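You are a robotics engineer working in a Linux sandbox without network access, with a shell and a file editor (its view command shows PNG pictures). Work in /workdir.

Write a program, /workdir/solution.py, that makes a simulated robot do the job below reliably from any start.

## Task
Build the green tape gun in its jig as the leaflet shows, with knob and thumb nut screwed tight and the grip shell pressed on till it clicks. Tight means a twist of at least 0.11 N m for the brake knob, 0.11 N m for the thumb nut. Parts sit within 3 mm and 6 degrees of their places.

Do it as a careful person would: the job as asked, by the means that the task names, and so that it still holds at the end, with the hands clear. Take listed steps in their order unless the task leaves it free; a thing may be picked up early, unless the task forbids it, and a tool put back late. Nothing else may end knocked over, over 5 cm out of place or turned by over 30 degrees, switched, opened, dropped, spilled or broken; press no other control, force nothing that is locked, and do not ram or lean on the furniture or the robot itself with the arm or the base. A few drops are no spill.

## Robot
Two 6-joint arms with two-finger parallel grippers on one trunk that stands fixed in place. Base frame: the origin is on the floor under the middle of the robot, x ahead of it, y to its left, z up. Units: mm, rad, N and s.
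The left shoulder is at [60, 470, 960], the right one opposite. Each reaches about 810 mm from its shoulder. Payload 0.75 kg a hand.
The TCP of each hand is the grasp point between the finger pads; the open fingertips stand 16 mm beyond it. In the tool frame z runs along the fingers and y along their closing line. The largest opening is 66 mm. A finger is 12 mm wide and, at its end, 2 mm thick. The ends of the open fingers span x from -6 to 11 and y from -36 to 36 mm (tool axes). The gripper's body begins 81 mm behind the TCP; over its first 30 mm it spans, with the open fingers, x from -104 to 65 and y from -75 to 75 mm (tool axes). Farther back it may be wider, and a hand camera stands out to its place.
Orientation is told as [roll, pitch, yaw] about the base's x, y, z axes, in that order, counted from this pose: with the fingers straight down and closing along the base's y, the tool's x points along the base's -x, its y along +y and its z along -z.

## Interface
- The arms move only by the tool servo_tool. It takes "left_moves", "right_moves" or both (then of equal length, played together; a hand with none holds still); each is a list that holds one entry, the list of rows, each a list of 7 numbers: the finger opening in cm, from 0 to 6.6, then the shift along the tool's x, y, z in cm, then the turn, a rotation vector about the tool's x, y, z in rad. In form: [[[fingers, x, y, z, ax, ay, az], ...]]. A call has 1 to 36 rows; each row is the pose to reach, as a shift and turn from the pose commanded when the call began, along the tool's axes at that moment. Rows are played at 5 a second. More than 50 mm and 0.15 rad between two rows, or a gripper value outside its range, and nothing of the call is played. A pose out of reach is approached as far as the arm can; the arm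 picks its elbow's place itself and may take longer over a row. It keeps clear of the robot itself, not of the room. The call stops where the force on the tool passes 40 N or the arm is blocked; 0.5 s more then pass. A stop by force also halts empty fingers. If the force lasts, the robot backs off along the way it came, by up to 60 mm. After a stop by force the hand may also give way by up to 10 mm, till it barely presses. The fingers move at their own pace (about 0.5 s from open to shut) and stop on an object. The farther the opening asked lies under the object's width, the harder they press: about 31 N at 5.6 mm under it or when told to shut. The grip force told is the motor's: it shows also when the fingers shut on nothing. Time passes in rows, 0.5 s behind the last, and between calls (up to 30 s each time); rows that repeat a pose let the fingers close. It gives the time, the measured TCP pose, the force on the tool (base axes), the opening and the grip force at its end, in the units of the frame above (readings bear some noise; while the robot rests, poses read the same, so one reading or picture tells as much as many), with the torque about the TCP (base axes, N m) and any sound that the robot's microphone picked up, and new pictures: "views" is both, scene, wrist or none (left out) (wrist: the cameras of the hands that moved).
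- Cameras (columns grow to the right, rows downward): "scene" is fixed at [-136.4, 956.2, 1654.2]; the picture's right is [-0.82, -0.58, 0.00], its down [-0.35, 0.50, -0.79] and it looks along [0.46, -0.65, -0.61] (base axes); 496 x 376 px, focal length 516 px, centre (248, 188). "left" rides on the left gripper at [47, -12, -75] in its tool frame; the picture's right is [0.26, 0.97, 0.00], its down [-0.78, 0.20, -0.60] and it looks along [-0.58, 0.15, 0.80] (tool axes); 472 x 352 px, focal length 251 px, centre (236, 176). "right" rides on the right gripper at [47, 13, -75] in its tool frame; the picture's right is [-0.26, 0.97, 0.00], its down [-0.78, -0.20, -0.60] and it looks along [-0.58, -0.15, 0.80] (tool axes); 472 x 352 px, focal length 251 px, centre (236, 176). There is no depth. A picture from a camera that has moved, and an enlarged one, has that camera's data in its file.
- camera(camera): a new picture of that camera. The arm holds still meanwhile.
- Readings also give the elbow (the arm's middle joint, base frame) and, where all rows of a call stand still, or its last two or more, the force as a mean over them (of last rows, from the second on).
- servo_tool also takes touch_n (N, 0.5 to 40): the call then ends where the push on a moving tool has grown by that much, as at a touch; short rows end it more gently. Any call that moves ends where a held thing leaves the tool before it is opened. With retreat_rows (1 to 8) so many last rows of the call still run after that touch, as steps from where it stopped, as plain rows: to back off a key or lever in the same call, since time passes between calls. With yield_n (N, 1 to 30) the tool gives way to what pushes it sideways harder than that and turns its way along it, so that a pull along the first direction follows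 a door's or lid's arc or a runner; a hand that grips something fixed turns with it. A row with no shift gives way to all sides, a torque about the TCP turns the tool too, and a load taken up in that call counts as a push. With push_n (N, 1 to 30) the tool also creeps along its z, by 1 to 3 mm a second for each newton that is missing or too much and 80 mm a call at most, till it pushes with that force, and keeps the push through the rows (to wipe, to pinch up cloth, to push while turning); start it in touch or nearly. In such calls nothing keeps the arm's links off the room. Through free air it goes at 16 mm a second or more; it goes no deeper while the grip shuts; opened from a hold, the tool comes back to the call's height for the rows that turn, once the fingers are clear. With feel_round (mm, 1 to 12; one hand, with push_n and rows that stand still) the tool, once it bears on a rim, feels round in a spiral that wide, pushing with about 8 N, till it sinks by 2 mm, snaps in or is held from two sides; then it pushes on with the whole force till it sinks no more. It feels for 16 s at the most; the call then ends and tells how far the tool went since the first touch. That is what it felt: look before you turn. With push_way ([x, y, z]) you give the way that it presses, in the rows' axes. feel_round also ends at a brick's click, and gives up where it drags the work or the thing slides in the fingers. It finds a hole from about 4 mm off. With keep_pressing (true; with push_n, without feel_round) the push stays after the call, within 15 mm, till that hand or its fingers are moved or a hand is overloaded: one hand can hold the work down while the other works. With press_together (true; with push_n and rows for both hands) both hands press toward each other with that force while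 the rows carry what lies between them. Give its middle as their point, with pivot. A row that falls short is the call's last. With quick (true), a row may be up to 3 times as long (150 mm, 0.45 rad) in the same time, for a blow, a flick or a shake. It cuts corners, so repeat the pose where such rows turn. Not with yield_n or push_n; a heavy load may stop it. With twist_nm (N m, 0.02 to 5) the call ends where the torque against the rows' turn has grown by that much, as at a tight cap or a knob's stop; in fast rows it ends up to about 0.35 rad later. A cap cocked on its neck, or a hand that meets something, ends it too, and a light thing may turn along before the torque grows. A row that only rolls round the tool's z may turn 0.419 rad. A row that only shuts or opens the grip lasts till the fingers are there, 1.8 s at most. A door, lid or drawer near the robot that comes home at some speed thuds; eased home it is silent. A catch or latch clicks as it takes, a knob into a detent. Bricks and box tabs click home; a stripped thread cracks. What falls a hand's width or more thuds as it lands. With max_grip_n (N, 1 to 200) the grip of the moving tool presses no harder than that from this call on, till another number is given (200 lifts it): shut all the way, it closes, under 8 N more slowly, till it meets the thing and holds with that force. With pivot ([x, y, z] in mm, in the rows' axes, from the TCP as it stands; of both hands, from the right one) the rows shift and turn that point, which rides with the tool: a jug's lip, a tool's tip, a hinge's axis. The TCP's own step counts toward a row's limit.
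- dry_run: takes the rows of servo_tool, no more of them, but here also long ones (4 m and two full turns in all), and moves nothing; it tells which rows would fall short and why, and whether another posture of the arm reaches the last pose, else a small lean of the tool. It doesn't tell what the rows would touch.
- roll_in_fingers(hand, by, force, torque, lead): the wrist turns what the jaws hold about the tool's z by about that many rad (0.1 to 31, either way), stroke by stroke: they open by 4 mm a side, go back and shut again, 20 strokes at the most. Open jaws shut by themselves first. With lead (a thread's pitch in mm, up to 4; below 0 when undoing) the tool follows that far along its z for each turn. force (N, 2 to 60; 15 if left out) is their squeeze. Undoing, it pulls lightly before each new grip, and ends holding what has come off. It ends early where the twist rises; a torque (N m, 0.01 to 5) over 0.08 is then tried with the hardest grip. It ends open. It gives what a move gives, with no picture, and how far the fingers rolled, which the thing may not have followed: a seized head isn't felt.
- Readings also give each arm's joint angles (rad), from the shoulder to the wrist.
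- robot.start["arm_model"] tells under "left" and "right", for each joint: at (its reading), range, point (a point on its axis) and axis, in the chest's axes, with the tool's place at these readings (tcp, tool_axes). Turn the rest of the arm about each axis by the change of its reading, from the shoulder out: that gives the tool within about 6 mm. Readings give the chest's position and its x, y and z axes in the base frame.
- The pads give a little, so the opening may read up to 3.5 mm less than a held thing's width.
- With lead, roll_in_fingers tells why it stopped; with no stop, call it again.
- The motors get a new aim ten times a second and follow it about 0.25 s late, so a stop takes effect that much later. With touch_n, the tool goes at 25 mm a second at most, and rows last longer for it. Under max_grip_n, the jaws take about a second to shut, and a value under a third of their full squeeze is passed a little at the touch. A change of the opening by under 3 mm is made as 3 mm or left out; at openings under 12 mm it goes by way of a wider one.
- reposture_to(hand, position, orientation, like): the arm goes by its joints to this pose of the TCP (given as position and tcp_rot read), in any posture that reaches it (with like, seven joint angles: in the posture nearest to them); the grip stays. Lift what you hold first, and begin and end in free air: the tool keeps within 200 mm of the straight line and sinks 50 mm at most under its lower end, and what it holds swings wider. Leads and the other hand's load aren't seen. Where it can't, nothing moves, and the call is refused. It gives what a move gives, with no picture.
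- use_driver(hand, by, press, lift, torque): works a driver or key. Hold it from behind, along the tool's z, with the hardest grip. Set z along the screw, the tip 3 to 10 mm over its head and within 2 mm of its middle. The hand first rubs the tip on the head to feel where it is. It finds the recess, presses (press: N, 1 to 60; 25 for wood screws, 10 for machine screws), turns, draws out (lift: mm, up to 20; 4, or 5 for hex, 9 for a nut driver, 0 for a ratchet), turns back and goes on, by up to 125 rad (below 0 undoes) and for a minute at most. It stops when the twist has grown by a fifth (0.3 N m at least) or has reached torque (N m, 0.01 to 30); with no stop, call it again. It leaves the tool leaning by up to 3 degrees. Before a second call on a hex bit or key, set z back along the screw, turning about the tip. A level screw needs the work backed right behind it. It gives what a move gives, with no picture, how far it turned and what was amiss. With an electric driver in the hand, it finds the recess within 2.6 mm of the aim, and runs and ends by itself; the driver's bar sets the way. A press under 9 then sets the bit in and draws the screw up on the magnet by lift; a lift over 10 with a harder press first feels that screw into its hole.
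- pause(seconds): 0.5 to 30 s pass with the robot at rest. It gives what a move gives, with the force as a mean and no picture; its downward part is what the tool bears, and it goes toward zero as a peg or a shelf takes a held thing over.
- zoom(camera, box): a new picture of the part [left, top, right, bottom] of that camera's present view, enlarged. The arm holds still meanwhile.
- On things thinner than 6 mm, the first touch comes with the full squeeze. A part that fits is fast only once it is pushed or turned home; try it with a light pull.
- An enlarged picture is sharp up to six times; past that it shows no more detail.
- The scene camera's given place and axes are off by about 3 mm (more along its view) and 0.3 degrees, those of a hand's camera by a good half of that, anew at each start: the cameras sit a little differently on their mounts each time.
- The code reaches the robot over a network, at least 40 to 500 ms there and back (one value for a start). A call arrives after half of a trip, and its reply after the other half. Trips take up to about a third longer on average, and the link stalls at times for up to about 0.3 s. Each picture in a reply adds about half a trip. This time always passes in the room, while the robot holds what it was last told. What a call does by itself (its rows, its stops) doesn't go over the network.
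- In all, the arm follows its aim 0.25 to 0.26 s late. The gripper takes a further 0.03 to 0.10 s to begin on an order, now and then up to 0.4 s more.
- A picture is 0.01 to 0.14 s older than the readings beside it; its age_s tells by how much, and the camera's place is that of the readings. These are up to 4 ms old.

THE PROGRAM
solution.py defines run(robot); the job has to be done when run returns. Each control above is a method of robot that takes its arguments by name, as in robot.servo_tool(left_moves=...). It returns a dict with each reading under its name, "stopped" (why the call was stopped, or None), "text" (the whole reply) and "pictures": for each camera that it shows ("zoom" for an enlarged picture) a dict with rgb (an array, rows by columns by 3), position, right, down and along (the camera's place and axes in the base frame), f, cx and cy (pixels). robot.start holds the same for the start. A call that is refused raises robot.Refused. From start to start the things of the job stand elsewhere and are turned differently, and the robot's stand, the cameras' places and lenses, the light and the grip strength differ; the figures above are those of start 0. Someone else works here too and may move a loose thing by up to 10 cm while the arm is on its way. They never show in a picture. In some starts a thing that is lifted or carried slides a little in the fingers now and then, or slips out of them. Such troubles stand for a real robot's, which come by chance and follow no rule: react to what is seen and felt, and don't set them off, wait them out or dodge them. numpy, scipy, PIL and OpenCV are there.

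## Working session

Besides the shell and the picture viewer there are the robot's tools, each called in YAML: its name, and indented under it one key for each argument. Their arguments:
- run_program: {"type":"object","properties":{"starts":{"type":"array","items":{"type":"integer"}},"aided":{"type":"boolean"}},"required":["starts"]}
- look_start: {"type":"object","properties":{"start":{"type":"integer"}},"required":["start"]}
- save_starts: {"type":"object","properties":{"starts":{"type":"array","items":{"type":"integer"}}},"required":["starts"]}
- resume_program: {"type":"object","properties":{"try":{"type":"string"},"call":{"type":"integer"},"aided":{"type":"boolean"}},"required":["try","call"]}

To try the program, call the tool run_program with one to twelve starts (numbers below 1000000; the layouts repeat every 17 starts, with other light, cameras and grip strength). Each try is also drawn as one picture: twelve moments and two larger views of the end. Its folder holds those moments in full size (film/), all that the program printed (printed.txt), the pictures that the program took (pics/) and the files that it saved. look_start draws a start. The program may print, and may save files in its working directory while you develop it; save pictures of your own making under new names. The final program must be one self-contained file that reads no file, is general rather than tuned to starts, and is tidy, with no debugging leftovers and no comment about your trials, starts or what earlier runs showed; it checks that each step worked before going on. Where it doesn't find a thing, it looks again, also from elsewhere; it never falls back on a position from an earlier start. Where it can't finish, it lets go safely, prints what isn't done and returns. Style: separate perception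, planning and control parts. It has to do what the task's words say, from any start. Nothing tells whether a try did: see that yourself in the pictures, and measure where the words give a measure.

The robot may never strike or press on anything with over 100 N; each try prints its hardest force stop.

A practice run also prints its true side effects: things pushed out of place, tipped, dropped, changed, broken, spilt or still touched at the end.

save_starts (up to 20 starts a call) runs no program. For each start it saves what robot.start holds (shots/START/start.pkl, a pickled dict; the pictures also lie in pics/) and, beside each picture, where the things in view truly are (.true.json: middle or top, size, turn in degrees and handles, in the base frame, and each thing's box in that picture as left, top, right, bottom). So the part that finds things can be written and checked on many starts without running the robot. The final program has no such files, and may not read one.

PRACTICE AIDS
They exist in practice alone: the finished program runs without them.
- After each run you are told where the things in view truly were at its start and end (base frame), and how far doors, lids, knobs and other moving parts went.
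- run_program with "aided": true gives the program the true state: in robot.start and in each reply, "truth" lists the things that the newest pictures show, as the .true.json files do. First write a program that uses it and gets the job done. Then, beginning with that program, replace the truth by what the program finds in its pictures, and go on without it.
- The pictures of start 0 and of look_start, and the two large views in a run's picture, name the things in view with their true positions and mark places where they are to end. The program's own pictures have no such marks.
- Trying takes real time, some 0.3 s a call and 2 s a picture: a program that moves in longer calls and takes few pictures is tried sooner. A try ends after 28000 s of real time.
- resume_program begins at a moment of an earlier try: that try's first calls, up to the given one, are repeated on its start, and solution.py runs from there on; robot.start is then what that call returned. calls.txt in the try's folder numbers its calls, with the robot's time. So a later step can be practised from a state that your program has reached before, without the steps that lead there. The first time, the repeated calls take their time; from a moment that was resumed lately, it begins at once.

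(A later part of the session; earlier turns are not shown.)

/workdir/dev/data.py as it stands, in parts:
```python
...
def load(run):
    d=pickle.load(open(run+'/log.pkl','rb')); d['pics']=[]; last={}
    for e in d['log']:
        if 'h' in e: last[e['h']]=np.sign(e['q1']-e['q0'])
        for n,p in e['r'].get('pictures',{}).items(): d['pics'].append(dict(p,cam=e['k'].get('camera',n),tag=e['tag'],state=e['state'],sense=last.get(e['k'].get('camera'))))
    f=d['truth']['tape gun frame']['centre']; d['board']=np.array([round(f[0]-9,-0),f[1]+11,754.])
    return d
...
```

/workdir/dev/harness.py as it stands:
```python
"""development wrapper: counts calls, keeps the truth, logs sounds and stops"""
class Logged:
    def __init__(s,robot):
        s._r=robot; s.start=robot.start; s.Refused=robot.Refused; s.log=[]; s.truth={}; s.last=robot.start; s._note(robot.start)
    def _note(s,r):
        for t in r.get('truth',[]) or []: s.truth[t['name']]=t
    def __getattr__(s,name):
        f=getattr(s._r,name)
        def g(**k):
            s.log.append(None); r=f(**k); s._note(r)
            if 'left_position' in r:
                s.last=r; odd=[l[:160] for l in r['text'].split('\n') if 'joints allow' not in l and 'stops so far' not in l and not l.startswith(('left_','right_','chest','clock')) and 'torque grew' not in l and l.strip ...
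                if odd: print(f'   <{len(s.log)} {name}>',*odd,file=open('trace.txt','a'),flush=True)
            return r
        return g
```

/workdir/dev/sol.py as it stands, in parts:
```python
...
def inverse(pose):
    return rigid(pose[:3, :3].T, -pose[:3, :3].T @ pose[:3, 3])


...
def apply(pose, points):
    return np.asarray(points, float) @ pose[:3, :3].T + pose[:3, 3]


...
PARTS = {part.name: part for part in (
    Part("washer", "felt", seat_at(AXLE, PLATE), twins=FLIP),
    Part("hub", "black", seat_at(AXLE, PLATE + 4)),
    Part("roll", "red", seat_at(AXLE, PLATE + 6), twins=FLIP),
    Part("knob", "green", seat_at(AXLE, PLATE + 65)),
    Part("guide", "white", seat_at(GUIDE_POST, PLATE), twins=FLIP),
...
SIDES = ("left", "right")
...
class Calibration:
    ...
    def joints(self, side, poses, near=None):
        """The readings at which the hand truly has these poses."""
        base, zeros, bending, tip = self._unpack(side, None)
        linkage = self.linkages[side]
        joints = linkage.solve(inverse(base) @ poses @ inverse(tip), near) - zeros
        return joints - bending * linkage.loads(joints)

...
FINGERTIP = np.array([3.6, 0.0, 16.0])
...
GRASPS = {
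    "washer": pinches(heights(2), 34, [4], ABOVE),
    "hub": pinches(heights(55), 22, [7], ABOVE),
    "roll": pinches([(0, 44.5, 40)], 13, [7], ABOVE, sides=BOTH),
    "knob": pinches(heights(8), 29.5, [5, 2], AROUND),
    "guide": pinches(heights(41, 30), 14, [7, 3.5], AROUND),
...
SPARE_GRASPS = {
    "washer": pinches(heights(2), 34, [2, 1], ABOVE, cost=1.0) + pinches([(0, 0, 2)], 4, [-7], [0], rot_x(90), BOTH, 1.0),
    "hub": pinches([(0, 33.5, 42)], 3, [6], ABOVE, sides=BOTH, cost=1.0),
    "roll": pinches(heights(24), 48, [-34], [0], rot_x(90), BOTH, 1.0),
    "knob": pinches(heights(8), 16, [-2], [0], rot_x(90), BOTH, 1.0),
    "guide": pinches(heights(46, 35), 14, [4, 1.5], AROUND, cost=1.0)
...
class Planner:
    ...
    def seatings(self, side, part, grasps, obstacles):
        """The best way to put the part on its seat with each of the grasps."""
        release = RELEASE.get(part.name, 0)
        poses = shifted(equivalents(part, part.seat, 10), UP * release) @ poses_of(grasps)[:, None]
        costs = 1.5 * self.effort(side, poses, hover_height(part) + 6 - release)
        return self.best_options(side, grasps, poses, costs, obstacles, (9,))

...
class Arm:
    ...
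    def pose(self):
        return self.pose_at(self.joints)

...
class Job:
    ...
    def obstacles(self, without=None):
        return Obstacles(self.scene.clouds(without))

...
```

View /tmp/m.png

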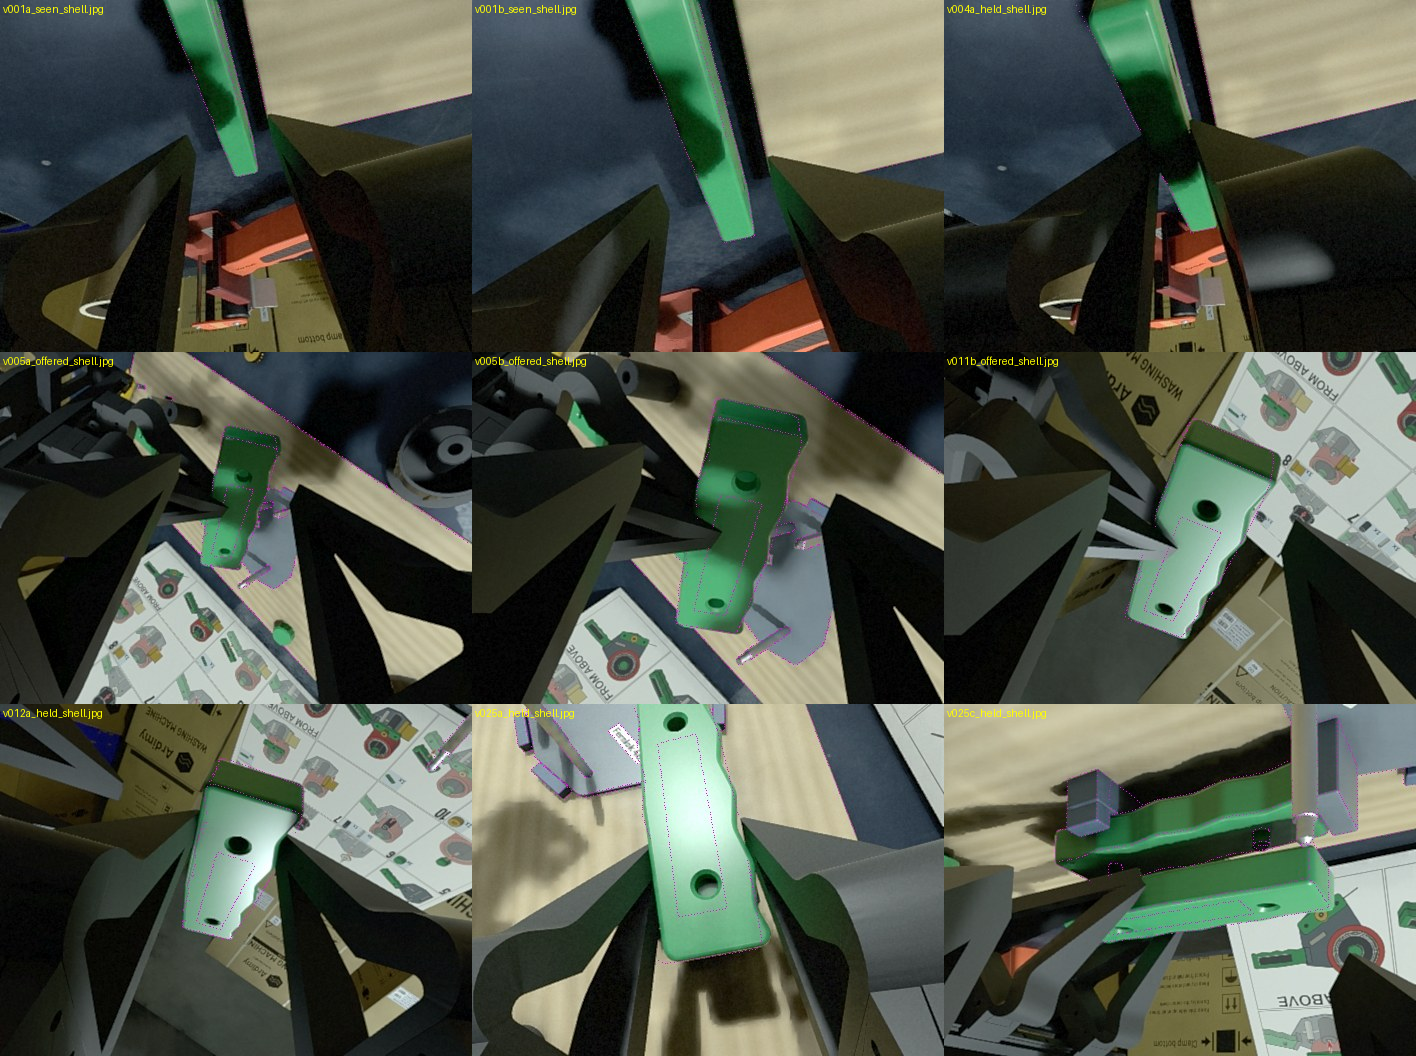

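```bash
cd /workdir; cat src/35_search.py
```

```text
# ======================================================================
# Perception: finding the board and the parts
# ======================================================================

TABLE_TOP = -BOARD[2]
PLAN_STEP = 4.0
PLAN_X, PLAN_Y = np.arange(-300, 400, PLAN_STEP), np.arange(-600, 600, PLAN_STEP)
ALIKE = [("green",), ("red",), ("yellow", "brass", "paper"), ("black", "rubber"), ("white", "felt", "paper", "card")]


def thinned(indices, count):
    return indices[np.linspace(0, len(indices) - 1, min(count, len(indices))).astype(int)]


def plan_view(shot, image, z, xs=PLAN_X, ys=PLAN_Y):
    """The image laid out on a level plane; what the shot does not see is zero."""
    view = inverse(shot.camera.pose)
    rows, columns = apply(view, grid(xs, [0], [z])), np.outer(ys, view[:3, 1])
    ahead = rows[:, 2:] + columns[:, 2] > 20
    values = shot.sweep(image, columns, rows)
    values[~ahead] = 0
    return values


def plan_cells(points):
    """Columns and rows of points in a plan view, as OpenCV wants them."""
    return np.round((points[..., 1::-1] - [PLAN_Y[0], PLAN_X[0]]) / PLAN_STEP).astype(np.int32)


def plan_vote(shots, images, z):
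    """The mean of the images over the shots that see each cell, shrunk where few do."""
    seen = sum(plan_view(shot, shot.free, z).astype(np.float32) for shot in shots)
    return sum(plan_view(shot, image, z) for shot, image in zip(shots, images)) / (seen + 1)


def disc(diameter):
    return cv2.getStructuringElement(cv2.MORPH_ELLIPSE, (2 * int(diameter / 2) + 1,) * 2)


def find_leaflet(shots):
    """The leaflet's stand as a wedge rising from its front edge; None if there is none."""
    bright = [np.float32((s.tints()[..., 0] > -0.75) & (np.abs(s.tints()[..., 2] + 0.18) < 0.1)) * s.free for s in shots]
    paper = np.uint8(plan_vote(shots, bright, TABLE_TOP) > 0.3)
    paper[PLAN_X < BOARD[0] / 2] = 0
    paper = cv2.morphologyEx(cv2.morphologyEx(paper, cv2.MORPH_CLOSE, np.ones((1, 9))), cv2.MORPH_OPEN, np.ones((1, 21)))
    _, labels, stats, _ = cv2.connectedComponentsWithStats(paper)
    if len(stats) < 2 or stats[1:, cv2.CC_STAT_AREA].max() * PLAN_STEP ** 2 < 8000:
        return None
    paper = labels == 1 + stats[1:, cv2.CC_STAT_AREA].argmax()
    front = np.c_[PLAN_X[paper.argmax(0)] - PLAN_STEP / 2, PLAN_Y][paper.any(0)]
    near = front[:, 0] < np.median(front[:, 0]) + 25
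    for tolerance in (20, 10, 8):
        line = np.polyfit(front[near, 1], front[near, 0], 1)
        near = np.abs(np.polyval(line, front[:, 1]) - front[:, 0]) < tolerance
    low, high = front[near, 1].min() - 3, front[near, 1].max() + 3
    section = np.array([[0, 0], [230, 0], [230, 290]])
    pose = rigid(rot_z(-np.degrees(np.arctan(line[0]))) @ rot_x(90), [np.polyval(line, high), high, TABLE_TOP])
    return Placed(pose, None, Mesh([prism(section, 0, high - low, "paper", False)]), "leaflet")


def find_clutter(shots, bodies):
    """Plan of other things that stand beside the board, known by their warm colours."""
    images = []
    for shot in shots:
        tints = shot.tints()
        warm = np.float32((tints[..., 0] > -1.75) & ((tints[..., 2] > -0.06) | (tints[..., 1] > 0.1))) * shot.free
        for body in bodies:
            corners = apply(shot.relative(body), body.mesh.corners)
            if corners[:, 2].min() > 20:
                cv2.fillConvexPoly(warm, cv2.convexHull(np.int32(shot.project(corners))), 0)
        images.append(warm)
    clutter = np.uint8(np.maximum(plan_vote(shots, images, 0), plan_vote(shots, images, 20)) > 0.48)
    return cv2.morphologyEx(clutter, cv2.MORPH_OPEN, disc(5))


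def find_board(shots):
    """The board's rough pose, from its wood and the frame's green handle; None if not seen."""
    step, half = 6.0, 66
    xs, ys = np.arange(-640, 640, step), np.arange(-760, 760, step)
    view = np.zeros((len(xs), len(ys), 2), np.float32)
    for shot in shots:
        view[..., 0] += plan_view(shot, np.sign(shot.colour_odds("wood")), 0, xs, ys)
        view[..., 1] += plan_view(shot, np.maximum(shot.colour_odds("green"), 0), HANDLE[2, 3], xs, ys)
    best = (0.0, None)
    for yaw in np.arange(0, 360, 3.0):
        pattern = np.zeros((2 * half + 1, 2 * half + 1, 2), np.float32)
        for outline, weights in ((rectangle(BOARD[0] + 50, BOARD[1] + 50), (-1, 0)), (rectangle(*BOARD[:2]), (1, 0)),
                                 (frame_solids()[0].rings[0, :, :2], (-2, 0)),
                                 (apply(HANDLE, level(rectangle(130, 50), 0))[:, :2], (0, 3))):
            corners = outline @ rot_z(yaw)[:2, :2].T / step + half
            cv2.fillPoly(pattern, [np.round(corners[:, ::-1]).astype(np.int32)], weights)
        scores = cv2.matchTemplate(view, pattern, cv2.TM_CCORR)
        i, j = np.unravel_index(scores.argmax(), scores.shape)
        if scores[i, j] > best[0]:
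            best = (scores[i, j], rigid(rot_z(yaw), [xs[i + half], ys[j + half], 0]))
    return best[1] if best[0] * step ** 2 > 0.3 * BOARD[0] * BOARD[1] else None


def edge_evidence(shot, mesh, turn, centres, blur=1.6):
    """Length of matching edges (mm) for the turned mesh with its centre at each place."""
    view = inverse(shot.camera.pose)
    centres, turn = apply(view, centres), view[:3, :3] @ turn
    middle = centres.mean(0)
    facing = mesh.edges_facing(mesh.centre - middle @ turn)
    ids = thinned(facing, 100)
    points = (mesh.points[ids] - mesh.centre) @ turn.T
    normals = shot.edge_normals(points + middle, mesh.tangents[ids] @ turn.T)[1]
    values = shot.sweep(shot.edge_field(blur), points, centres)
    return values.reshape(len(centres), -1) @ np.float32(normals).ravel() * len(facing) * mesh.spacing / len(ids)


def colour_evidence(shot, part, turn, centres):
    """Area of matching colour, over the part's radius so that it weighs like edges do."""
    view = inverse(shot.camera.pose)
    centres, turn = apply(view, centres), view[:3, :3] @ turn
    shares = -part.patch_normals @ (unit(centres.mean(0)) @ turn)
    facing = np.flatnonzero(shares > 0.1)
    if not len(facing):
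        return np.zeros(len(centres))
    ids = thinned(facing, 60)
    odds = shot.sweep(shot.colour_odds(part.colour), (part.patches[ids] - part.mesh.centre) @ turn.T, centres)
    return odds @ shares[ids] * part.patch_area * len(facing) / len(ids) / part.mesh.radius


def resting_turns(part):
    """Rotations in which a part may lie: on any face, level or propped up."""
    if part.round:
        ups = [rot_y(-tilt)[:, 2] for tilt in np.arange(0, 91 if len(part.twins) > 1 else 181, 15)]
    else:
        broad = np.eye(3)[np.ptp(part.mesh.corners, axis=0).argmin()]
        ups = [rotation_between(UP, broad) @ rot_z(turn) @ rot_y(tilt) @ UP
               for tilt, step in ((16, 60), (31, 45)) for turn in range(0, 360, step)]
        for up in np.r_[np.eye(3), -np.eye(3)]:
            if not any(np.allclose(twin[:3, :3] @ up, other) for twin in part.twins for other in ups):
                ups.append(up)
    step = min(30.0, np.degrees(12.0 / part.mesh.radius))
    return [rot_z(yaw) @ rotation_between(up, UP) for up in ups
            for yaw in ([0] if part.round and abs(up[2]) > 0.99 else np.arange(0, 360, step))]


def best_views(shots, point, count):
    """Near shots that see the point, from directions as different as can be."""
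    left = [s for s in shots if s.inside(s.pixels(point), 8) and apply(inverse(s.camera.pose), point)[2] > 40]
    chosen = []
    while left and len(chosen) < count:
        def worth(shot):
            sight = shot.camera.pose[:3, 3] - point
            apart = min([angle_between(sight, s.camera.pose[:3, 3] - point) for s in chosen] + [25])
            around = shot.inside(shot.pixels(point + level(circle(25, sides=8), 0))).mean()
            return (5 + apart) * around ** 2 * np.sqrt(shot.f) / np.linalg.norm(sight)
        chosen.append(max(left, key=worth))
        left.remove(chosen[-1])
    return chosen


def likely_places(part, shots, others, count):
    """Places over the table where a patch of the part's colour and size shows best."""
    explained = np.zeros((len(PLAN_X), len(PLAN_Y)), np.uint8)
    alike = [COLOUR_NAMES.index(name) for group in ALIKE if part.colour in group for name in group]
    for other in others:
        faces = np.isin(other.mesh.colours, alike) | (other.name == "leaflet")
        for corners in plan_cells(apply(other.pose, other.mesh.corners))[other.mesh.triangles[faces]]:
            cv2.fillConvexPoly(explained, corners, 1)
    explained = cv2.dilate(explained, disc(3)) > 0
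    images = [np.maximum(shot.colour_odds(part.colour), -0.5) for shot in shots]
    width = np.sort(np.ptp(part.mesh.corners, axis=0))[1] / PLAN_STEP
    levels = np.arange(TABLE_TOP + 7, part.height + 10, max(10.0, part.height / 4))
    layers = []
    for z in levels:
        odds = plan_vote(shots, images, z)
        around = cv2.GaussianBlur(np.maximum(odds, 0), (0, 0), 1.2 * part.mesh.radius / PLAN_STEP)
        layers.append(cv2.GaussianBlur(np.where(explained, np.minimum(odds, -0.2), odds), (0, 0), width / 3) - 1.3 * around)
    odds, places = np.max(layers, 0), []
    odds[PLAN_X > 230] = odds[:, np.abs(PLAN_Y) > 530] = -1
    while len(places) < count and odds.max() > -0.05:
        i, j = np.unravel_index(odds.argmax(), odds.shape)
        places.append(np.array([PLAN_X[i], PLAN_Y[j], levels[np.argmax([layer[i, j] for layer in layers])]]))
        cv2.circle(odds, (int(j), int(i)), int((part.mesh.radius + 10) / PLAN_STEP), -1.0, -1)
    return places


def appraise(part, body, shots, others):
    """How much speaks for the part being there, and the share of its edges that are found."""
    traces = [Trace(shot, body, others, 3, 150) for shot in shots]
    total = 0.0
    for shot, trace in zip(shots, traces):
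        if not len(trace.ids):
            continue
        scale = np.linalg.norm(shot.relative(body)[:3, 3]) / shot.f
        low, high = trace.pixels.min(0) - 6 / scale, trace.pixels.max(0) + 6 / scale
        pixels = grid(*np.linspace(low, high, 26).T)
        _, owner, colour = cast(shot, shot.rays(pixels), [body] + shot.blockers + list(others))
        odds = shot.sample(shot.colour_odds(part.colour), pixels)
        own = (owner == 0) & (colour == COLOUR_NAMES.index(part.colour))
        beside = (owner != 0) & (colour != COLOUR_NAMES.index(part.colour))
        matching = odds[own].sum() - 0.4 * np.maximum(odds[beside], 0).sum()
        total += matching * np.prod(high - low) / len(pixels) * scale ** 2 / part.mesh.radius
        total += 3 * (trace.support - 0.55).sum() * trace.spacing * scale
    return total, support_of(traces)


def settle_on(part, body, shots, others, reach=6):
    """Fit a loose part; of two poses that match alike, the level one is kept."""
    fit(shots, [body], others, reach, 150)
    results = [(*appraise(part, body, shots, others), body)]
    face = np.abs(body.pose[2, :3]).argmax()
    lying = part.round and face != 2
    up = body.pose[:3, :3] @ (body.pose[2, :3] * [1, 1, 0] if lying else np.eye(3)[face] * body.pose[2, face])
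    if angle_between(up, UP) < 20:
        centre = apply(body.pose, part.mesh.centre)
        turn = rotation_between(up, UP) @ body.pose[:3, :3]
        flat = Placed(rigid(turn, centre - turn @ part.mesh.centre), certainty(4, [0.2, 0.2, 10]), part.mesh, part.name)
        fit(shots, [flat], others, 4, 150)
        score, support = appraise(part, flat, shots, others)
        results.append((score + 0.03 * abs(score), support, flat))
    score, support, body = max(results, key=lambda result: result[0])
    return score + 0.04 * abs(score) * body.pose[2, 2] * (len(part.twins) == 1), support, body


def rank_turns(part, shots, trials, blur):
    """For each (turn, centres), the best centre; sorted by evidence, level poses favoured."""
    ranked = []
    for turn, centres in trials:
        scores = sum(colour_evidence(shot, part, turn, centres) + blur * edge_evidence(shot, part.mesh, turn, centres, blur)
                     for shot in shots)
        ranked.append((scores.max() + 0.1 * abs(scores.max()) * is_level(turn), turn, centres[scores.argmax()]))
    return sorted(ranked, key=lambda entry: -entry[0])


def is_level(turn):
    return np.abs(turn[2]).max() > 0.99


def search_near(part, shots, place, others, span, turns):
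    """The best pose for a part lying within span of the place: (score, support, body)."""
    mesh = part.mesh
    steps = np.linspace(-span, span, 2 * int(span / max(4.5, mesh.radius / 10)) + 1)
    floor = grid(place[0] + steps, place[1] + steps, [TABLE_TOP, 0])
    ranked = rank_turns(part, shots[:3], [(turn, floor - UP * ((mesh.corners - mesh.centre) @ turn[2]).min())
                                          for turn in turns], 3.0)
    cube = grid(*[np.linspace(-1, 1, 5)] * 3) * [5, 5, 8]
    ranked = rank_turns(part, shots, [(turn, centre + cube) for _, turn, centre in ranked[:4 + len(turns) // 12]], 1.6)
    bodies = [Placed(rigid(turn, centre - turn @ mesh.centre), certainty(5, 10), mesh, part.name)
              for _, turn, centre in ranked[:2]]
    return max((settle_on(part, body, shots, others) for body in bodies), key=lambda entry: entry[0])


def search_fully(part, shots, place, others, span):
    """Like search_near, in every resting turn and either way up."""
    results = [search_near(part, shots, place, others, span, resting_turns(part))]
    centre = apply(results[0][2].pose, part.mesh.centre)
    if not is_level(results[0][2].pose[:3, :3]):
        results.append(search_near(part, shots, centre, others, 14, [t for t in resting_turns(part) if is_level(t)]))
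    best = max(results, key=lambda entry: entry[0])
    results += [settle_on(part, body, shots, others, 4) for body in look_alikes(part, best[2])]
    return max(results, key=lambda entry: entry[0])


def look_alikes(part, body):
    """The same body end over end, where that makes a difference."""
    middle = rigid(None, part.mesh.centre)
    turns = [] if len(part.twins) > 1 else [rot_x(180)] if part.round else [rot_x(180), rot_y(180), rot_z(180)]
    return [Placed(body.pose @ middle @ rigid(turn) @ inverse(middle), certainty(3, 8), part.mesh, part.name)
            for turn in turns]


def find_part(part, shots, others):
    """Look for a part all over the table; None if nothing matches well."""
    level_turns = [turn for turn in resting_turns(part) if is_level(turn)]
    span, glances = 8 + 0.3 * part.mesh.radius, []
    for place in likely_places(part, shots, others, 3 if part.mesh.radius > 45 else 6):
        views = best_views(shots, place, 4)
        if views:
            score, _, body = search_near(part, views, place, others, span, level_turns)
            glances.append((score / (len(views) + 0.7), place, views))
    glances.sort(key=lambda entry: -entry[0])
    results = []
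    for glance, place, views in glances[:2]:
        if not results or glance > 0.6 * results[0][0]:
            score, support, body = search_fully(part, views, place, others, span)
            results.append((score / (len(views) + 0.7), support, body))
    _, support, body = max(results, key=lambda entry: entry[0], default=(0, 0, None))
    return body if support > 0.5 else None


def fit_mount(mount, views):
    """Fit a camera's place on its hand to the fingers in (picture, opening) pairs."""
    pairs = [(Shot(picture, mount), Placed(np.eye(4), None, Mesh(finger_solids(opening)))) for picture, opening in views]
    shifts = grid(*[np.arange(-6, 6.1, 1.0)] * 3)
    scores = sum(edge_evidence(shot, body.mesh, np.eye(3), body.mesh.centre - shifts) for shot, body in pairs)
    mount.pose = shifted(mount.pose, shifts[scores.argmax()])
    for reach in (5, 3):
        adjust([Trace(shot, body, [], reach) for shot, body in pairs], np.geomspace(reach / 2, 0.8, 5))
```

```bash
cd /workdir; for s in 35 48 44; do echo "--- $s"; grep -v "^== check\|found" runs/023_start$s/trace.txt | cut -c1-150 | head -44; done
```

```text
--- 35
[30 81s] unregistered right [0. 0.] [ 119.2 -295.5  111.8]
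[30 81s] seen shell v1 sup 0.81 sc 4.7 [ 134.7 -311.4    1.3] tilt 23 ([137, -310, 5], 25, 102) n1
[33 86s] at grasp shell right [-0.8  0.  -1.8] 9.1 0
[35 88s] shut shell 33.8 32.51694
!! shell: slipped out of the fingers
[66 160s] unregistered right [0. 0.] [  82.7 -358.6   70.8]
[66 160s] seen shell v2 sup 0.50 sc 0.6 [ 167.6 -291.4   -5.2] tilt 169 ([169, -292, -7], 180, 109) n2
[68 160s] unregistered right [0. 0.] [  82.7 -358.6   70.8]
[68 160s] seen shell v3 sup 0.57 sc 1.1 [ 163.2 -291.7   -4.3] tilt 170 ([169, -292, -7], 180, 109) n2
[70 174s] seen shell v4 sup 0.77 sc 3.8 [ 169.6 -293.    -7.6] tilt 176 ([169, -292, -7], 180, 109) n1
!! shell: no hand can take it as it seems to lie
[99 253s] seen shell v5 sup 0.85 sc 3.8 [ 169.3 -292.8   -7.1] tilt 177 ([169, -292, -7], 180, 109) n1
   <102 servo_tool> right hand out of reach, approached as far as the arm can: row 5 (row 5: joint 2 at its end (1 is at the shoulder); short by 7.0 m
[103 261s] at grasp shell right [  7.1  -3.3 -18.2] 10.3 0
!! shell: the fingers missed it
!! shell: no hand can take it as it seems to lie
!! shell: no hand can take it as it seems to lie
[160 392s] seen shell v6 sup 0.84 sc 3.5 [ 169.4 -292.9   -7.1] tilt 178 ([169, -292, -7], 180, 109) n2
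[166 402s] at grasp shell right [  8.1  -3.5 -18.6] 10.5 0
!! shell: the fingers missed it
!! LEFT ['shell'] calls 167 cpu 137
--- 48
[31 91s] far right [6.1 0.9] [ 129.3 -388.1  143.1]
[31 91s] seen shell v1 sup 0.57 sc -0.2 [ 137.3 -353.4   43.2] tilt 90 ([187, -296, -7], 0, -97) n2
[33 91s] seen shell v2 sup 0.42 sc -0.8 [ 137.2 -356.    45.5] tilt 90 ([187, -296, -7], 0, -97) n2
!! shell: not where it was
[63 179s] seen shell v3 sup 0.68 sc 7.6 [ 187.5 -296.5   -5.1] tilt 2 ([187, -296, -7], 0, -97) n2
[66 190s] shoved shell [ 4.2 33.7  0. ] [-2.4  1.8 -3.6] [-4.9 -0.3  1.9]
[71 195s] seen shell v4 sup 0.70 sc 5.9 [ 187.8 -272.    -4.4] tilt 2 ([187, -272, -7], 0, -94) n2
[74 201s] seen shell v5 sup 0.70 sc 7.5 [ 188.5 -271.6   -5.4] tilt 2 ([187, -272, -7], 0, -94) n2
[80 217s] shoved shell [ 2.2 33.9  0. ] [ 0.1 -0.1 -2. ] [-5.6 -1.1  3.1]
[85 222s] seen shell v6 sup 0.71 sc 6.6 [ 186.8 -248.6   -3.9] tilt 2 ([188, -246, -7], 0, -92) n2
!! shell: no hand can take it as it seems to lie
!! shell: no hand can take it as it seems to lie
!! shell: no hand can take it as it seems to lie
!! shell: no hand can take it as it seems to lie
!! LEFT ['shell'] calls 190 cpu 138
--- 44
[31 81s] seen shell v1 sup 0.83 sc 8.8 [ -53.2 -363.4    2. ] tilt 29 ([-53, -363, 1], 32, -1) n2
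[41 98s] at grasp shell right [-1.3 -0.3 -0. ] 4.0 1.4
[43 100s] shut shell 32.5 33
[45 102s] held shell v2 sup 0.79 sc 6.8 [ -55.4 -363.2   40.2] tilt 28 ([-56, -363, 40], 32, -1) n1 in [ 6.2 -0.3 15.7] w 32.5
[45 102s] move shell right
[52 124s] seen shell v3 sup 0.79 sc 7.6 [-104.3 -171.1    8.1] tilt 4 ([-104, -169, 7], 0, 91) n2
[55 132s] seen shell v4 sup 0.83 sc 8.6 [-104.3 -168.3    6.5] tilt 4 ([-104, -169, 7], 0, 91) n2
[57 137s] at grasp shell right [ 0.9 -0.5  1.1] 1.1 0.0
[59 139s] shut shell 32.7 33
[61 141s] held shell v5 sup 0.47 sc -1.4 [ -95.3 -162.4   40.3] tilt 9 ([-104, -175, 47], 1, 92) n1 in [11.4 -9.4 11.7] w 32.7
[66 151s] unregistered left [0. 0.] [-94.1  27.8 111.8]
[66 151s] held shell v6 sup 0.37 sc -1.5 [ -93.8 -173.    47.4] tilt 8 ([-103, -173, 51], 1, 92) n3 in [11.4 -9.4 11.7] w 32.7
[66 151s] move shell right
[75 178s] seen shell v7 sup 0.74 sc 3.1 [-116.6 -168.2    2.7] tilt 178 ([-116, -172, 7], 0, 91) n2
[78 181s] seen shell v8 sup 0.79 sc 8.3 [-117.1 -170.8    6.6] tilt 3 ([-116, -172, 7], 0, 91) n2
[81 189s] seen shell v9 sup 0.82 sc 8.3 [-117.1 -171.5    7.2] tilt 4 ([-116, -172, 7], 0, 91) n2
[87 199s] at grasp shell right [-0.6  0.6  0.3] 0.9 0.0
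[89 201s] shut shell 32.5 33
[91 204s] held shell v10 sup 0.80 sc 7.0 [-117.3 -171.8   45.8] tilt 2 ([-116, -172, 46], 0, 91) n1 in [ 2.9  0.2 12.7] w 32.5
[91 204s] move shell right
[98 222s] seen shell v11 sup 0.82 sc 8.2 [-107.3 -172.5    6.4] tilt 4 ([-107, -173, 7], 0, 91) n2
[101 228s] seen shell v12 sup 0.83 sc 8.6 [-107.2 -172.5    6.5] tilt 5 ([-107, -173, 7], 0, 91) n2
[103 232s] at grasp shell right [0.8 0.6 1.5] 1.5 0.0
[105 234s] shut shell 32.7 33
[107 236s] held shell v13 sup 0.79 sc 6.6 [-107.7 -172.3   44.7] tilt 2 ([-107, -173, 46], 1, 91) n1 in [ 3.4 -1.2 12.3] w 32.7
[107 236s] move shell right
[114 252s] seen shell v14 sup 0.81 sc 8.1 [-105.9 -171.7    6. ] tilt 4 ([-105, -172, 7], 0, 90) n2
[117 258s] seen shell v15 sup 0.83 sc 8.4 [-106.  -171.7    6.5] tilt 5 ([-105, -172, 7], 0, 90) n2
[122 266s] at grasp shell right [-1.1 -1.2 -0.7] 2.3 1.4
[124 268s] shut shell 32.5 33
[126 270s] held shell v16 sup 0.81 sc 6.9 [-104.9 -172.3   44.3] tilt 2 ([-104, -173, 45], 0, 90) n1 in [ 5.2  2.7 17.7] w 32.5
[126 270s] move shell right
[133 285s] seen shell v17 sup 0.82 sc 8.2 [-105.1 -170.2    6.6] tilt 4 ([-104, -170, 7], 0, 90) n2
[136 290s] seen shell v18 sup 0.83 sc 8.6 [-104.9 -170.2    6.2] tilt 5 ([-104, -170, 7], 0, 90) n2
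[138 294s] at grasp shell right [0.6 1.2 0.8] 2.2 1.4
[140 296s] shut shell 32.5 33
[142 298s] held shell v19 sup 0.81 sc 6.8 [-105.7 -170.2   44.9] tilt 2 ([-105, -171, 46], 0, 91) n1 in [ 2.6 -0.2 15.3] w 32.5
!! LEFT ['shell'] calls 142 cpu 127
```

```bash
cd /workdir; for s in 38 39; do echo "--- $s"; grep -v "^== check\|found" runs/023_start$s/trace.txt | cut -c1-130 | tail -22; done; echo --- 49;  sed -n '/checkpoint wiper/,$p' runs/023_start49/trace.txt | cut -c1-165 | head -44; grep "found shell" runs/023_start48/trace.txt
```

```text
--- 38
[42 113s] held shell v3 sup 0.69 sc 4.5 [-106.4 -138.5   37.1] tilt 2 ([-107, -139, 36], 1, -91) n3 in [ 3.7  0.9 17. ] w 32.2
[50 136s] seen shell v4 sup 0.80 sc 8.7 [-104.9 -141.2    6.9] tilt 6 ([-105, -140, 7], 0, -90) n2
[59 152s] at grasp shell right [-0.2 -0.2 -1. ] 1.3 0.0
[61 154s] shut shell 32.6 33
[63 156s] unregistered right [0. 0.] [ -85.6 -146.   138.6]
[63 156s] held shell v5 sup 0.80 sc 7.5 [-107.9 -142.3   43.4] tilt 7 ([-108, -142, 44], 2, -91) n1 in [ 3.1 -0.7 13.8] w 32.6
[63 156s] move shell right seat
[69 169s] held shell v6 sup 0.59 sc 5.1 [ 42.7 -72.4  43.9] tilt 4 ([42, -73, 44], 5, -90) n3 in [ 2.3  0.3 14.1] w 32.6
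[69 169s] line up shell [-1.4 -0.8  1.2] 4.0
[76 179s] held shell v7 sup 0.67 sc 5.7 [ 40.8 -74.   45.3] tilt 0 ([40, -74, 45], 1, -90) n3 in [ 2.4  0.8 13.6] w 32.6
[76 179s] line up shell [ 0.8  0.8 -0.2] 0.3
[80 189s] lower shell 0 [0.6 0.6 1.8] [0.7 0.4 2.8]
[83 189s] held shell v8 sup 0.68 sc 5.7 [ 41.9 -72.8  37.3] tilt 1 ([41, -73, 37], 1, -90) n3 in [ 2.4  0.9 13.3] w 32.6
[84 193s] lower shell 0 [1.2 0.6 2. ] [-0.8 -1.7  4.4]
[92 198s] seen shell v9 sup 0.61 sc 7.1 [ 43.4 -72.6  36.9] tilt 1 ([42, -73, 37], 0, -90) n4
[98 216s] touch shell [2.5 2.4 6. ] [1.8 1.1 1.1]
[99 218s] pushed shell 6 [3.3 2.5 5.4] [ 3.4  0.5 10.9]
[100 219s] pushed shell 10 [2.9 2.8 5.2] [-0.6  0.3 15.3]
[101 221s] pushed shell 14 [3.5 3.1 5. ] [ 1.7 -0.3 18.7]
   <102 servo_tool> heard: snap
[102 223s] pushed shell 18 [3.8 2.5 3.9] [-0.2 -0.8 22. ]
!! LEFT [] calls 106 cpu 75
--- 39
[68 158s] move shell right hand over
[73 173s] offered shell v7 sup 0.77 sc 6.2 [-29.3 -82.8 168.2] tilt 9 ([-31, -82, 169], 10, -94) n2 in [-37.2   4.6  33.9] w 32.5
[75 179s] at grasp shell left [-1.1 -0.5 -1.2]
[77 181s] shut shell 32.2 33
[82 185s] held shell v8 sup 0.72 sc 6.2 [-29.1 -82.7 169. ] tilt 6 ([-30, -83, 169], 10, -95) n3 in [35.9  0.1 42.2] w 32.2
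[83 191s] move shell left seat
[89 201s] held shell v9 sup 0.70 sc 6.1 [ 42.4 -72.6  45.7] tilt 3 ([42, -72, 45], 4, -90) n3 in [37.4 -0.4 43.3] w 32.2
[89 201s] line up shell [-1.2 -0.1 -0.6] 3.0
[93 205s] held shell v10 sup 0.71 sc 6.1 [ 41.3 -73.5  47.7] tilt 1 ([40, -73, 47], 1, -90) n3 in [37.4 -0.7 42.7] w 32.2
[93 205s] line up shell [ 0.5  1.  -2.5] 0.8
[98 218s] lower shell 0 [-0.  -1.3  1.8] [-5.9  4.4  4.1]
[101 218s] held shell v11 sup 0.70 sc 6.0 [ 41.9 -73.2  37. ] tilt 0 ([41, -73, 37], 1, -90) n3 in [37.5 -0.9 42.2] w 32.2
[102 222s] lower shell 0 [-0.1 -0.5  1.2] [2.2 1.8 6. ]
[110 228s] seen shell v12 sup 0.68 sc 6.7 [ 42.3 -73.8  36.6] tilt 1 ([41, -73, 37], 0, -90) n4
[115 247s] touch shell [2.7 1.4 5.9] [-2.2 -0.8  1.6]
[116 248s] pushed shell 6 [2.3 1.1 5.6] [-0.3 -0.4 10.9]
[117 250s] pushed shell 10 [2.1 0.7 5.6] [ 3.4  3.5 13. ]
[118 252s] pushed shell 14 [2.  0.5 5.6] [ 2.6  3.1 16.6]
[119 254s] pushed shell 18 [1.8 0.3 5.5] [ 5.2  5.2 19. ]
   <120 servo_tool> heard: snap
[120 256s] pushed shell 22 [1.6 0.2 4.6] [ 8.   6.9 22.2]
!! LEFT [] calls 124 cpu 99
--- 49
== checkpoint wiper call 182 cpu 91 ([555.0, -50.0], -90.0)
[186 392s] seen wiper v17 sup 0.75 sc 6.4 [ -64.4 -300.3   24.2] tilt 3 ([-65, -300, 25], 3, 0) n2
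[188 397s] at grasp wiper right [0.5 0.3 1.1] 0.7 0.0
[190 400s] shut wiper 13.4 13.8
[193 402s] held wiper v18 sup 0.76 sc 6.3 [ -63.4 -300.    65.7] tilt 3 ([-64, -300, 66], 3, 0) n2 in [21.1  0.  23.4] w 13.4
[193 402s] move wiper right hand over
   <197 servo_tool> left hand out of reach, approached as far as the arm can: row 14 (row 14: the arm is stretched; short by 11.0 mm and 0.07 rad)
[199 422s] unregistered left [0. 0.] [ -5.7 200.7 525.3]
[199 422s] offered wiper v19 sup 0.00 sc 0.0 [-96.9   8.3 197.1] tilt 62 ([-97, 8, 197], 62, -73) n2 in [21.3 -0.1 22.2] w 13.4
[199 422s] at grasp wiper left [-131.4 -163.9 -429.2]
   <202 servo_tool> left hand out of reach, approached as far as the arm can: row 19 (row 19: joint 5 at its end (1 is at the shoulder); short by 8.0 mm and 0.052 ra
[207 436s] held wiper v20 sup 0.79 sc 7.4 [-97.3   7.8 197.9] tilt 62 ([-97, 8, 198], 62, -73) n4 in [21.3 -0.1 22.2] w 13.4
!! wiper: the other hand could not take it over
[207 436s] move wiper right hand over
[213 458s] unregistered left [0. 0.] [-129.2  129.4  483.8]
[213 458s] offered wiper v21 sup 0.00 sc 0.0 [-104.9  145.7  184.7] tilt 93 ([-107, 147, 187], 93, -16) n2 in [21.2 -0.  22.1] w 13.4
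[213 458s] at grasp wiper left [ -39.3   31.7 -303.3]
[218 468s] held wiper v22 sup 0.85 sc 5.1 [-115.6  126.3  174.9] tilt 76 ([-116, 126, 175], 76, 47) n2 in [21.2 -0.  22.1] w 13.4
!! wiper: the other hand could not take it over
[218 468s] move wiper right hand over
[223 484s] unregistered left [0. 0.] [-109.   134.5  601. ]
[223 484s] offered wiper v23 sup 0.00 sc 0.0 [-109.8   65.3  188.3] tilt 63 ([-111, 64, 188], 62, -2) n2 in [25.3 -0.1  0.6] w 13.4
[223 484s] at grasp wiper left [ -79.4  -94.  -426. ]
[227 493s] held wiper v24 sup 0.85 sc 6.5 [-110.5   65.4  191.4] tilt 63 ([-111, 65, 190], 63, -1) n1 in [25.3 -0.1  0.6] w 13.4
!! wiper: the other hand could not take it over
[227 493s] move wiper right hand over
[232 506s] unregistered left [0. 0.] [  3.  204.7 520.9]
[232 506s] offered wiper v25 sup 0.00 sc 0.0 [-93.   -1.6 202.7] tilt 99 ([-94, 0, 201], 94, 144) n2 in [25.1 -0.2  1. ] w 13.4
[232 506s] at grasp wiper left [-159.  -198.4 -383.4]
[238 515s] held wiper v26 sup 0.75 sc 8.1 [-94.3   0.  202.5] tilt 95 ([-94, 0, 201], 94, 143) n3 in [25.1 -0.2  1. ] w 13.4
!! wiper: the other hand could not take it over
[238 515s] move wiper right hand over
   <241 servo_tool> left hand out of reach, approached as far as the arm can: row 6 (row 6: joint 6 at its end (1 is at the shoulder); short by 29.0 mm and 0.052 rad
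[243 526s] offered wiper v27 sup 0.00 sc 0.0 [-94.8 127.2 211.2] tilt 139 ([-94, 127, 212], 139, 20) n2 in [25.7 -0.1  2.3] w 13.4
[243 526s] at grasp wiper left [  73.2  -18.9 -124.4]
   <245 servo_tool> left hand out of reach, approached as far as the arm can: row 9 (row 9: joint 5 at its end (1 is at the shoulder); short by 33.0 mm and 0.052 rad
[247 533s] held wiper v28 sup 0.73 sc 3.8 [-95.9 127.4 217.6] tilt 132 ([-94, 127, 213], 139, 20) n1 in [25.7 -0.1  2.3] w 13.4
!! wiper: the other hand could not take it over
[247 533s] move wiper right hand over
   <250 servo_tool> left hand out of reach, approached as far as the arm can: row 20 (row 20: the arm would meet the other arm; short by 6.0 mm and 0.035 rad)
[251 545s] offered wiper v29 sup 0.00 sc 0.0 [-113.   139.8  189.9] tilt 84 ([-59, 106, 233], 88, 7) n1 in [30.3  0.6  1. ] w 13.4
[251 545s] at grasp wiper left [-66.   85.7 -10.9]
   <252 servo_tool> stopped in row 4 (left hand): the arm was blocked (hand on the other arm); the commanded pose is now the measured one
!! wiper: it found no way there; nothing moved
[28 56s] found shell [ 145.1 -337.6    1.2]
[60 158s] found shell [ 186.7 -295.9   -5.9]
[112 294s] found shell [ 194.2 -260.6  -11.4]
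[138 366s] found shell [ 191.3 -244.1   -8.8]
[164 428s] found shell [ 189.9 -246.3   -7.3]
[190 502s] found shell [ 193.9 -253.   -11.4]
```

```bash
cd /workdir; sed -n 193,203p runs/023_start49/calls.txt; ls runs/023_start49 | grep -v "^v0"; python3 - <<'E'
import pickle,glob
s=pickle.load(open(sorted(glob.glob('/workdir/shots/*/start.pkl'))[0],'rb'))
print(s['arm_model']['left']['range']); print(s['arm_model']['right']['range'])
E
cat dev/p4.py; cat dev/ed.py
```

```text
193 402.4 s zoom
194 410.7 s servo_tool
195 411.7 s servo_tool
196 418.2 s servo_tool
197 421.8 s servo_tool
198 422.0 s camera
199 422.4 s zoom
200 424.3 s servo_tool
201 431.0 s servo_tool
202 435.6 s servo_tool
203 436.5 s servo_tool
calls.txt
cp_guide.pkl
cp_hub.pkl
cp_knob.pkl
cp_roll.pkl
cp_rubber.pkl
cp_washer.pkl
cp_wiper.pkl
film
film.png
pics
printed.txt
solution.py
trace.txt
[[-3.05433, 3.05433], [-1.81514, 1.22173], [0.0, 0.0], [0.03491, 3.10669], [-3.05433, 3.05433], [-1.8326, 2.19911], [-3.05433, 3.05433]]
[[-3.05433, 3.05433], [-1.81514, 1.22173], [0.0, 0.0], [0.03491, 3.10669], [-3.05433, 3.05433], [-1.8326, 2.19911], [-3.05433, 3.05433]]
from p2 import *
import sys
lays=[int(a) for a in sys.argv[1].split(',')] if len(sys.argv)>1 and sys.argv[1]!='all' else sorted({int(r.split('start')[1])%17 for r in W})
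names=sys.argv[2].split(',') if len(sys.argv)>2 else list(PARTS)
for lay in lays:
    out=[]
    for n in names:
        t=time.process_time(); Pl,pose,o,so,board=world(lay,n); part=PARTS[n]; steps=[]
        for _ in range(3):
            pick=Pl.route(part,pose,o,so,lambda p:0)
            if pick is None:
                sh=Pl.shove(part,pose,o,so); steps.append(f'SHOVE{sh and sh[1].round()}')
                if sh is None: break
                pose=shifted(pose,sh[1]-9*unit(sh[1])); o=Obstacles([so.tree.data,apply(pose,part.mesh.cloud)]); continue
            steps.append(pick.side[0].upper()+('*' if pick.grasp.cost>=1 and not any(pick.grasp is g for g in GRASPS[n]) else '')+('' if any(pick.grasp is g for g in GRASPS[n]+SPARE_GRASPS[n]) else '~')+(f'<{pick.cost:.0f}>' if pick.cost>8 else '')); side,g=pick.side,pick.grasp
            for _ in range(3):
                mv=Pl.next_move(side,part,g,so)
                if mv is None:
                    ld=Pl.lay_down(side,part,g,so); mv=('set down',ld) if np.isfinite(ld.cost) else None; steps.append(f'aside{angle_between((ld.pose@inverse(g.pose))[:3,2],UP):.0f}' if mv else 'STUCK'); break
                steps.append({'seat':'s','hand over':'h','set down':'d'}[mv[0]]+(f'<{mv[1].cost:.0f}>' if mv[1].cost>10 else ''))
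                if mv[0]!='hand over': break
                side,g=mv[1].taking.side,mv[1].taking.grasp
            if mv is None or mv[0]!='set down':
                if mv and mv[0]=='seat': steps.append(f'{Pl.calibration.joints(side,mv[1].pose)[2]-.2:.1f}')
                break
            pose=mv[1].pose@inverse(g.pose); o=Obstacles([so.tree.data,apply(pose,part.mesh.cloud)])
        out.append(f"{n[:3]}:{''.join(steps)}({time.process_time()-t:.0f})")
    print(lay,' '.join(out),flush=True)
def sub(path,old,new,count=1):
    s=open('/workdir/src/'+path).read()
    assert s.count(old)>=1 and (count==0 or s.count(old)==count),(path,old[:60],s.count(old))
    open('/workdir/src/'+path,'w').write(s.replace(old,new))
def between(path,start,end,new):
    s=open('/workdir/src/'+path).read(); i=s.index(start); j=s.index(end,i+1) if end else len(s)
    open('/workdir/src/'+path,'w').write(s[:i]+new+s[j:])
```

```bash
cd /workdir/dev; cat p2.py | head -40; cat > q1.py <<'E'
import sys,pickle
from drive import *
run=sys.argv[1]; name=sys.argv[2]
s,truth,n,_=pickle.load(open(f'/workdir/runs/{run}/cp_{name}.pkl','rb'))
part=PARTS[name]; P=s.planner
print(inverse(s.calibration.base)[:3,3])
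every=GRASPS[name]+SPARE_GRASPS[name]
for side in SIDES:
    o=sorted(P.seatings(side,part,every,s.obstacles(name)),key=cost_of)
    print(side,sum(np.isfinite(x.cost) for x in o))
    for x in o[:5]:
        if np.isfinite(x.cost): print('  ',round(x.cost,1),apply(x.grasp.pose,FINGERTIP),x.pose[:3,2]*100,s.calibration.joints(side,x.pose)*57.3)
E
OMP_NUM_THREADS=1 python3 q1.py 023_start44 shell;  OMP_NUM_THREADS=1 python3 q1.py 023_start48 shell; OMP_NUM_THREADS=1 python3 q1.py 023_start34 shell
```

```text
from data import *
Lb=pickle.load(open('labels.pkl','rb')); W=pickle.load(open('worlds.pkl','rb'))
def world(lay,n):
    run=[r for r in W if int(r.split('start')[1])%17==lay][0]; lp,lc,cl,board,st=W[run]
    C=Calibration(st); C.anchor(rigid(None,board)); Pl=Planner(C)
    leaf=apply(lp,Mesh([Solid(lc[:6].reshape(2,3,3),'paper',False)]).cloud); names=list(PARTS)
    bodies={m:PARTS[m].seat if names.index(m)<names.index(n) else Lb[run][m] for m in PARTS}
    cl_=[BOARD_MESH.cloud[BOARD_MESH.cloud[:,2]>1],FRAME_MESH.cloud,leaf]+[apply(bodies[m],PARTS[m].mesh.cloud) for m in PARTS if m!=n]
    return Pl,bodies[n],Obstacles(cl_+[apply(bodies[n],PARTS[n].mesh.cloud)]),Obstacles(cl_),board
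if __name__=='__main__':
  for lay,n in((0,'guide'),(0,'wiper'),(10,'wiper'),(1,'shell'),(5,'shell'),(7,'shell'),(14,'shell'),(4,'shell'),(10,'shell'),(4,'knob')):
    Pl,pose,o,so,board=world(lay,n); part=PARTS[n]; G=GRASPS[n]
    P=(equivalents(part,pose)@np.array([g.pose for g in G])[:,None]).reshape(-1,4,4); ok=np.isfinite(Pl.strain('right',P))&(P[:,2,2]<-.3)
    c=apply(pose,part.mesh.centre); print(lay,n,'centre',c,'dist',np.linalg.norm((c+board)[:2]-[60,-470]).round(),'radial',np.degrees(np.arctan2(c[1]+board[1]+470,c[0]+board[0]-60)).round(),'x',pose[:3,0],'z',pose[:3,2],'IK ok',ok.sum(), 'lift ok',np.isfinite(Pl.strain('right',shifted(P[ok],UP*45))).sum())
    w=np.repeat([g.width for g in G],len(P)//len(G))[ok]
    if ok.any(): print('    best clearance',np.sort([o.clearance(p[None],hand_cloud(int(min(66,x+10))))[0] for p,x in zip(P[ok],w)])[::-1][:5], 'seat',[round(min(s.cost for s in Pl.seatings(h,part,G,so)),1) for h in SIDES])
[556.3  48.3 747.6]
left 0
right 0
[555.8  50.7 747.5]
left 0
right 1
   7.7 [40.9  0.   5.4] [ -0.   76.6 -64.3] [23.5 68.7 38.4 55.1 60.4 89.4]
[512.9 100.1 755.2]
left 35
   3.9 [2.6 0.  4.9] [  0.  -64.3 -76.6] [ 32.1  63.5  43.5  40.3  58.1 -79.9]
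   4.3 [-30.   -0.    4.5] [ -0.  -50.  -86.6] [ 31.7  60.3  46.3  29.1  61.6 105.8]
   4.4 [-30.    0.    4.5] [  0.  -50.  -86.6] [ 32.   61.3  43.9  28.6  62.7 -73. ]
   4.4 [-13.4   0.    4.9] [  0.  -64.3 -76.6] [ 30.8  60.9  48.8  41.8  56.9 -83.2]
   4.5 [-42.   -0.    4.5] [ -0.  -50.  -86.6] [ 30.6  58.5  50.1  29.9  60.4 103.7]
right 19
   5.4 [28.9  0.   5.4] [  0.   76.6 -64.3] [ 31.6  65.5  44.1  54.5  55.7 -84.5]
   5.4 [28.9  0.   5.4] [ -0.   76.6 -64.3] [31.2 65.  46.3 55.6 55.  93.4]
   5.5 [40.9  0.   5.4] [  0.   76.6 -64.3] [ 30.6  63.5  48.1  55.8  55.3 -87.3]
   5.6 [41.4  0.   4.9] [ -0.   64.3 -76.6] [ 32.4  64.4  42.3  40.9  58.9 105.5]
   5.6 [40.9  0.   5.4] [ -0.   76.6 -64.3] [30.2 63.2 50.1 56.8 54.7 90.7]
```

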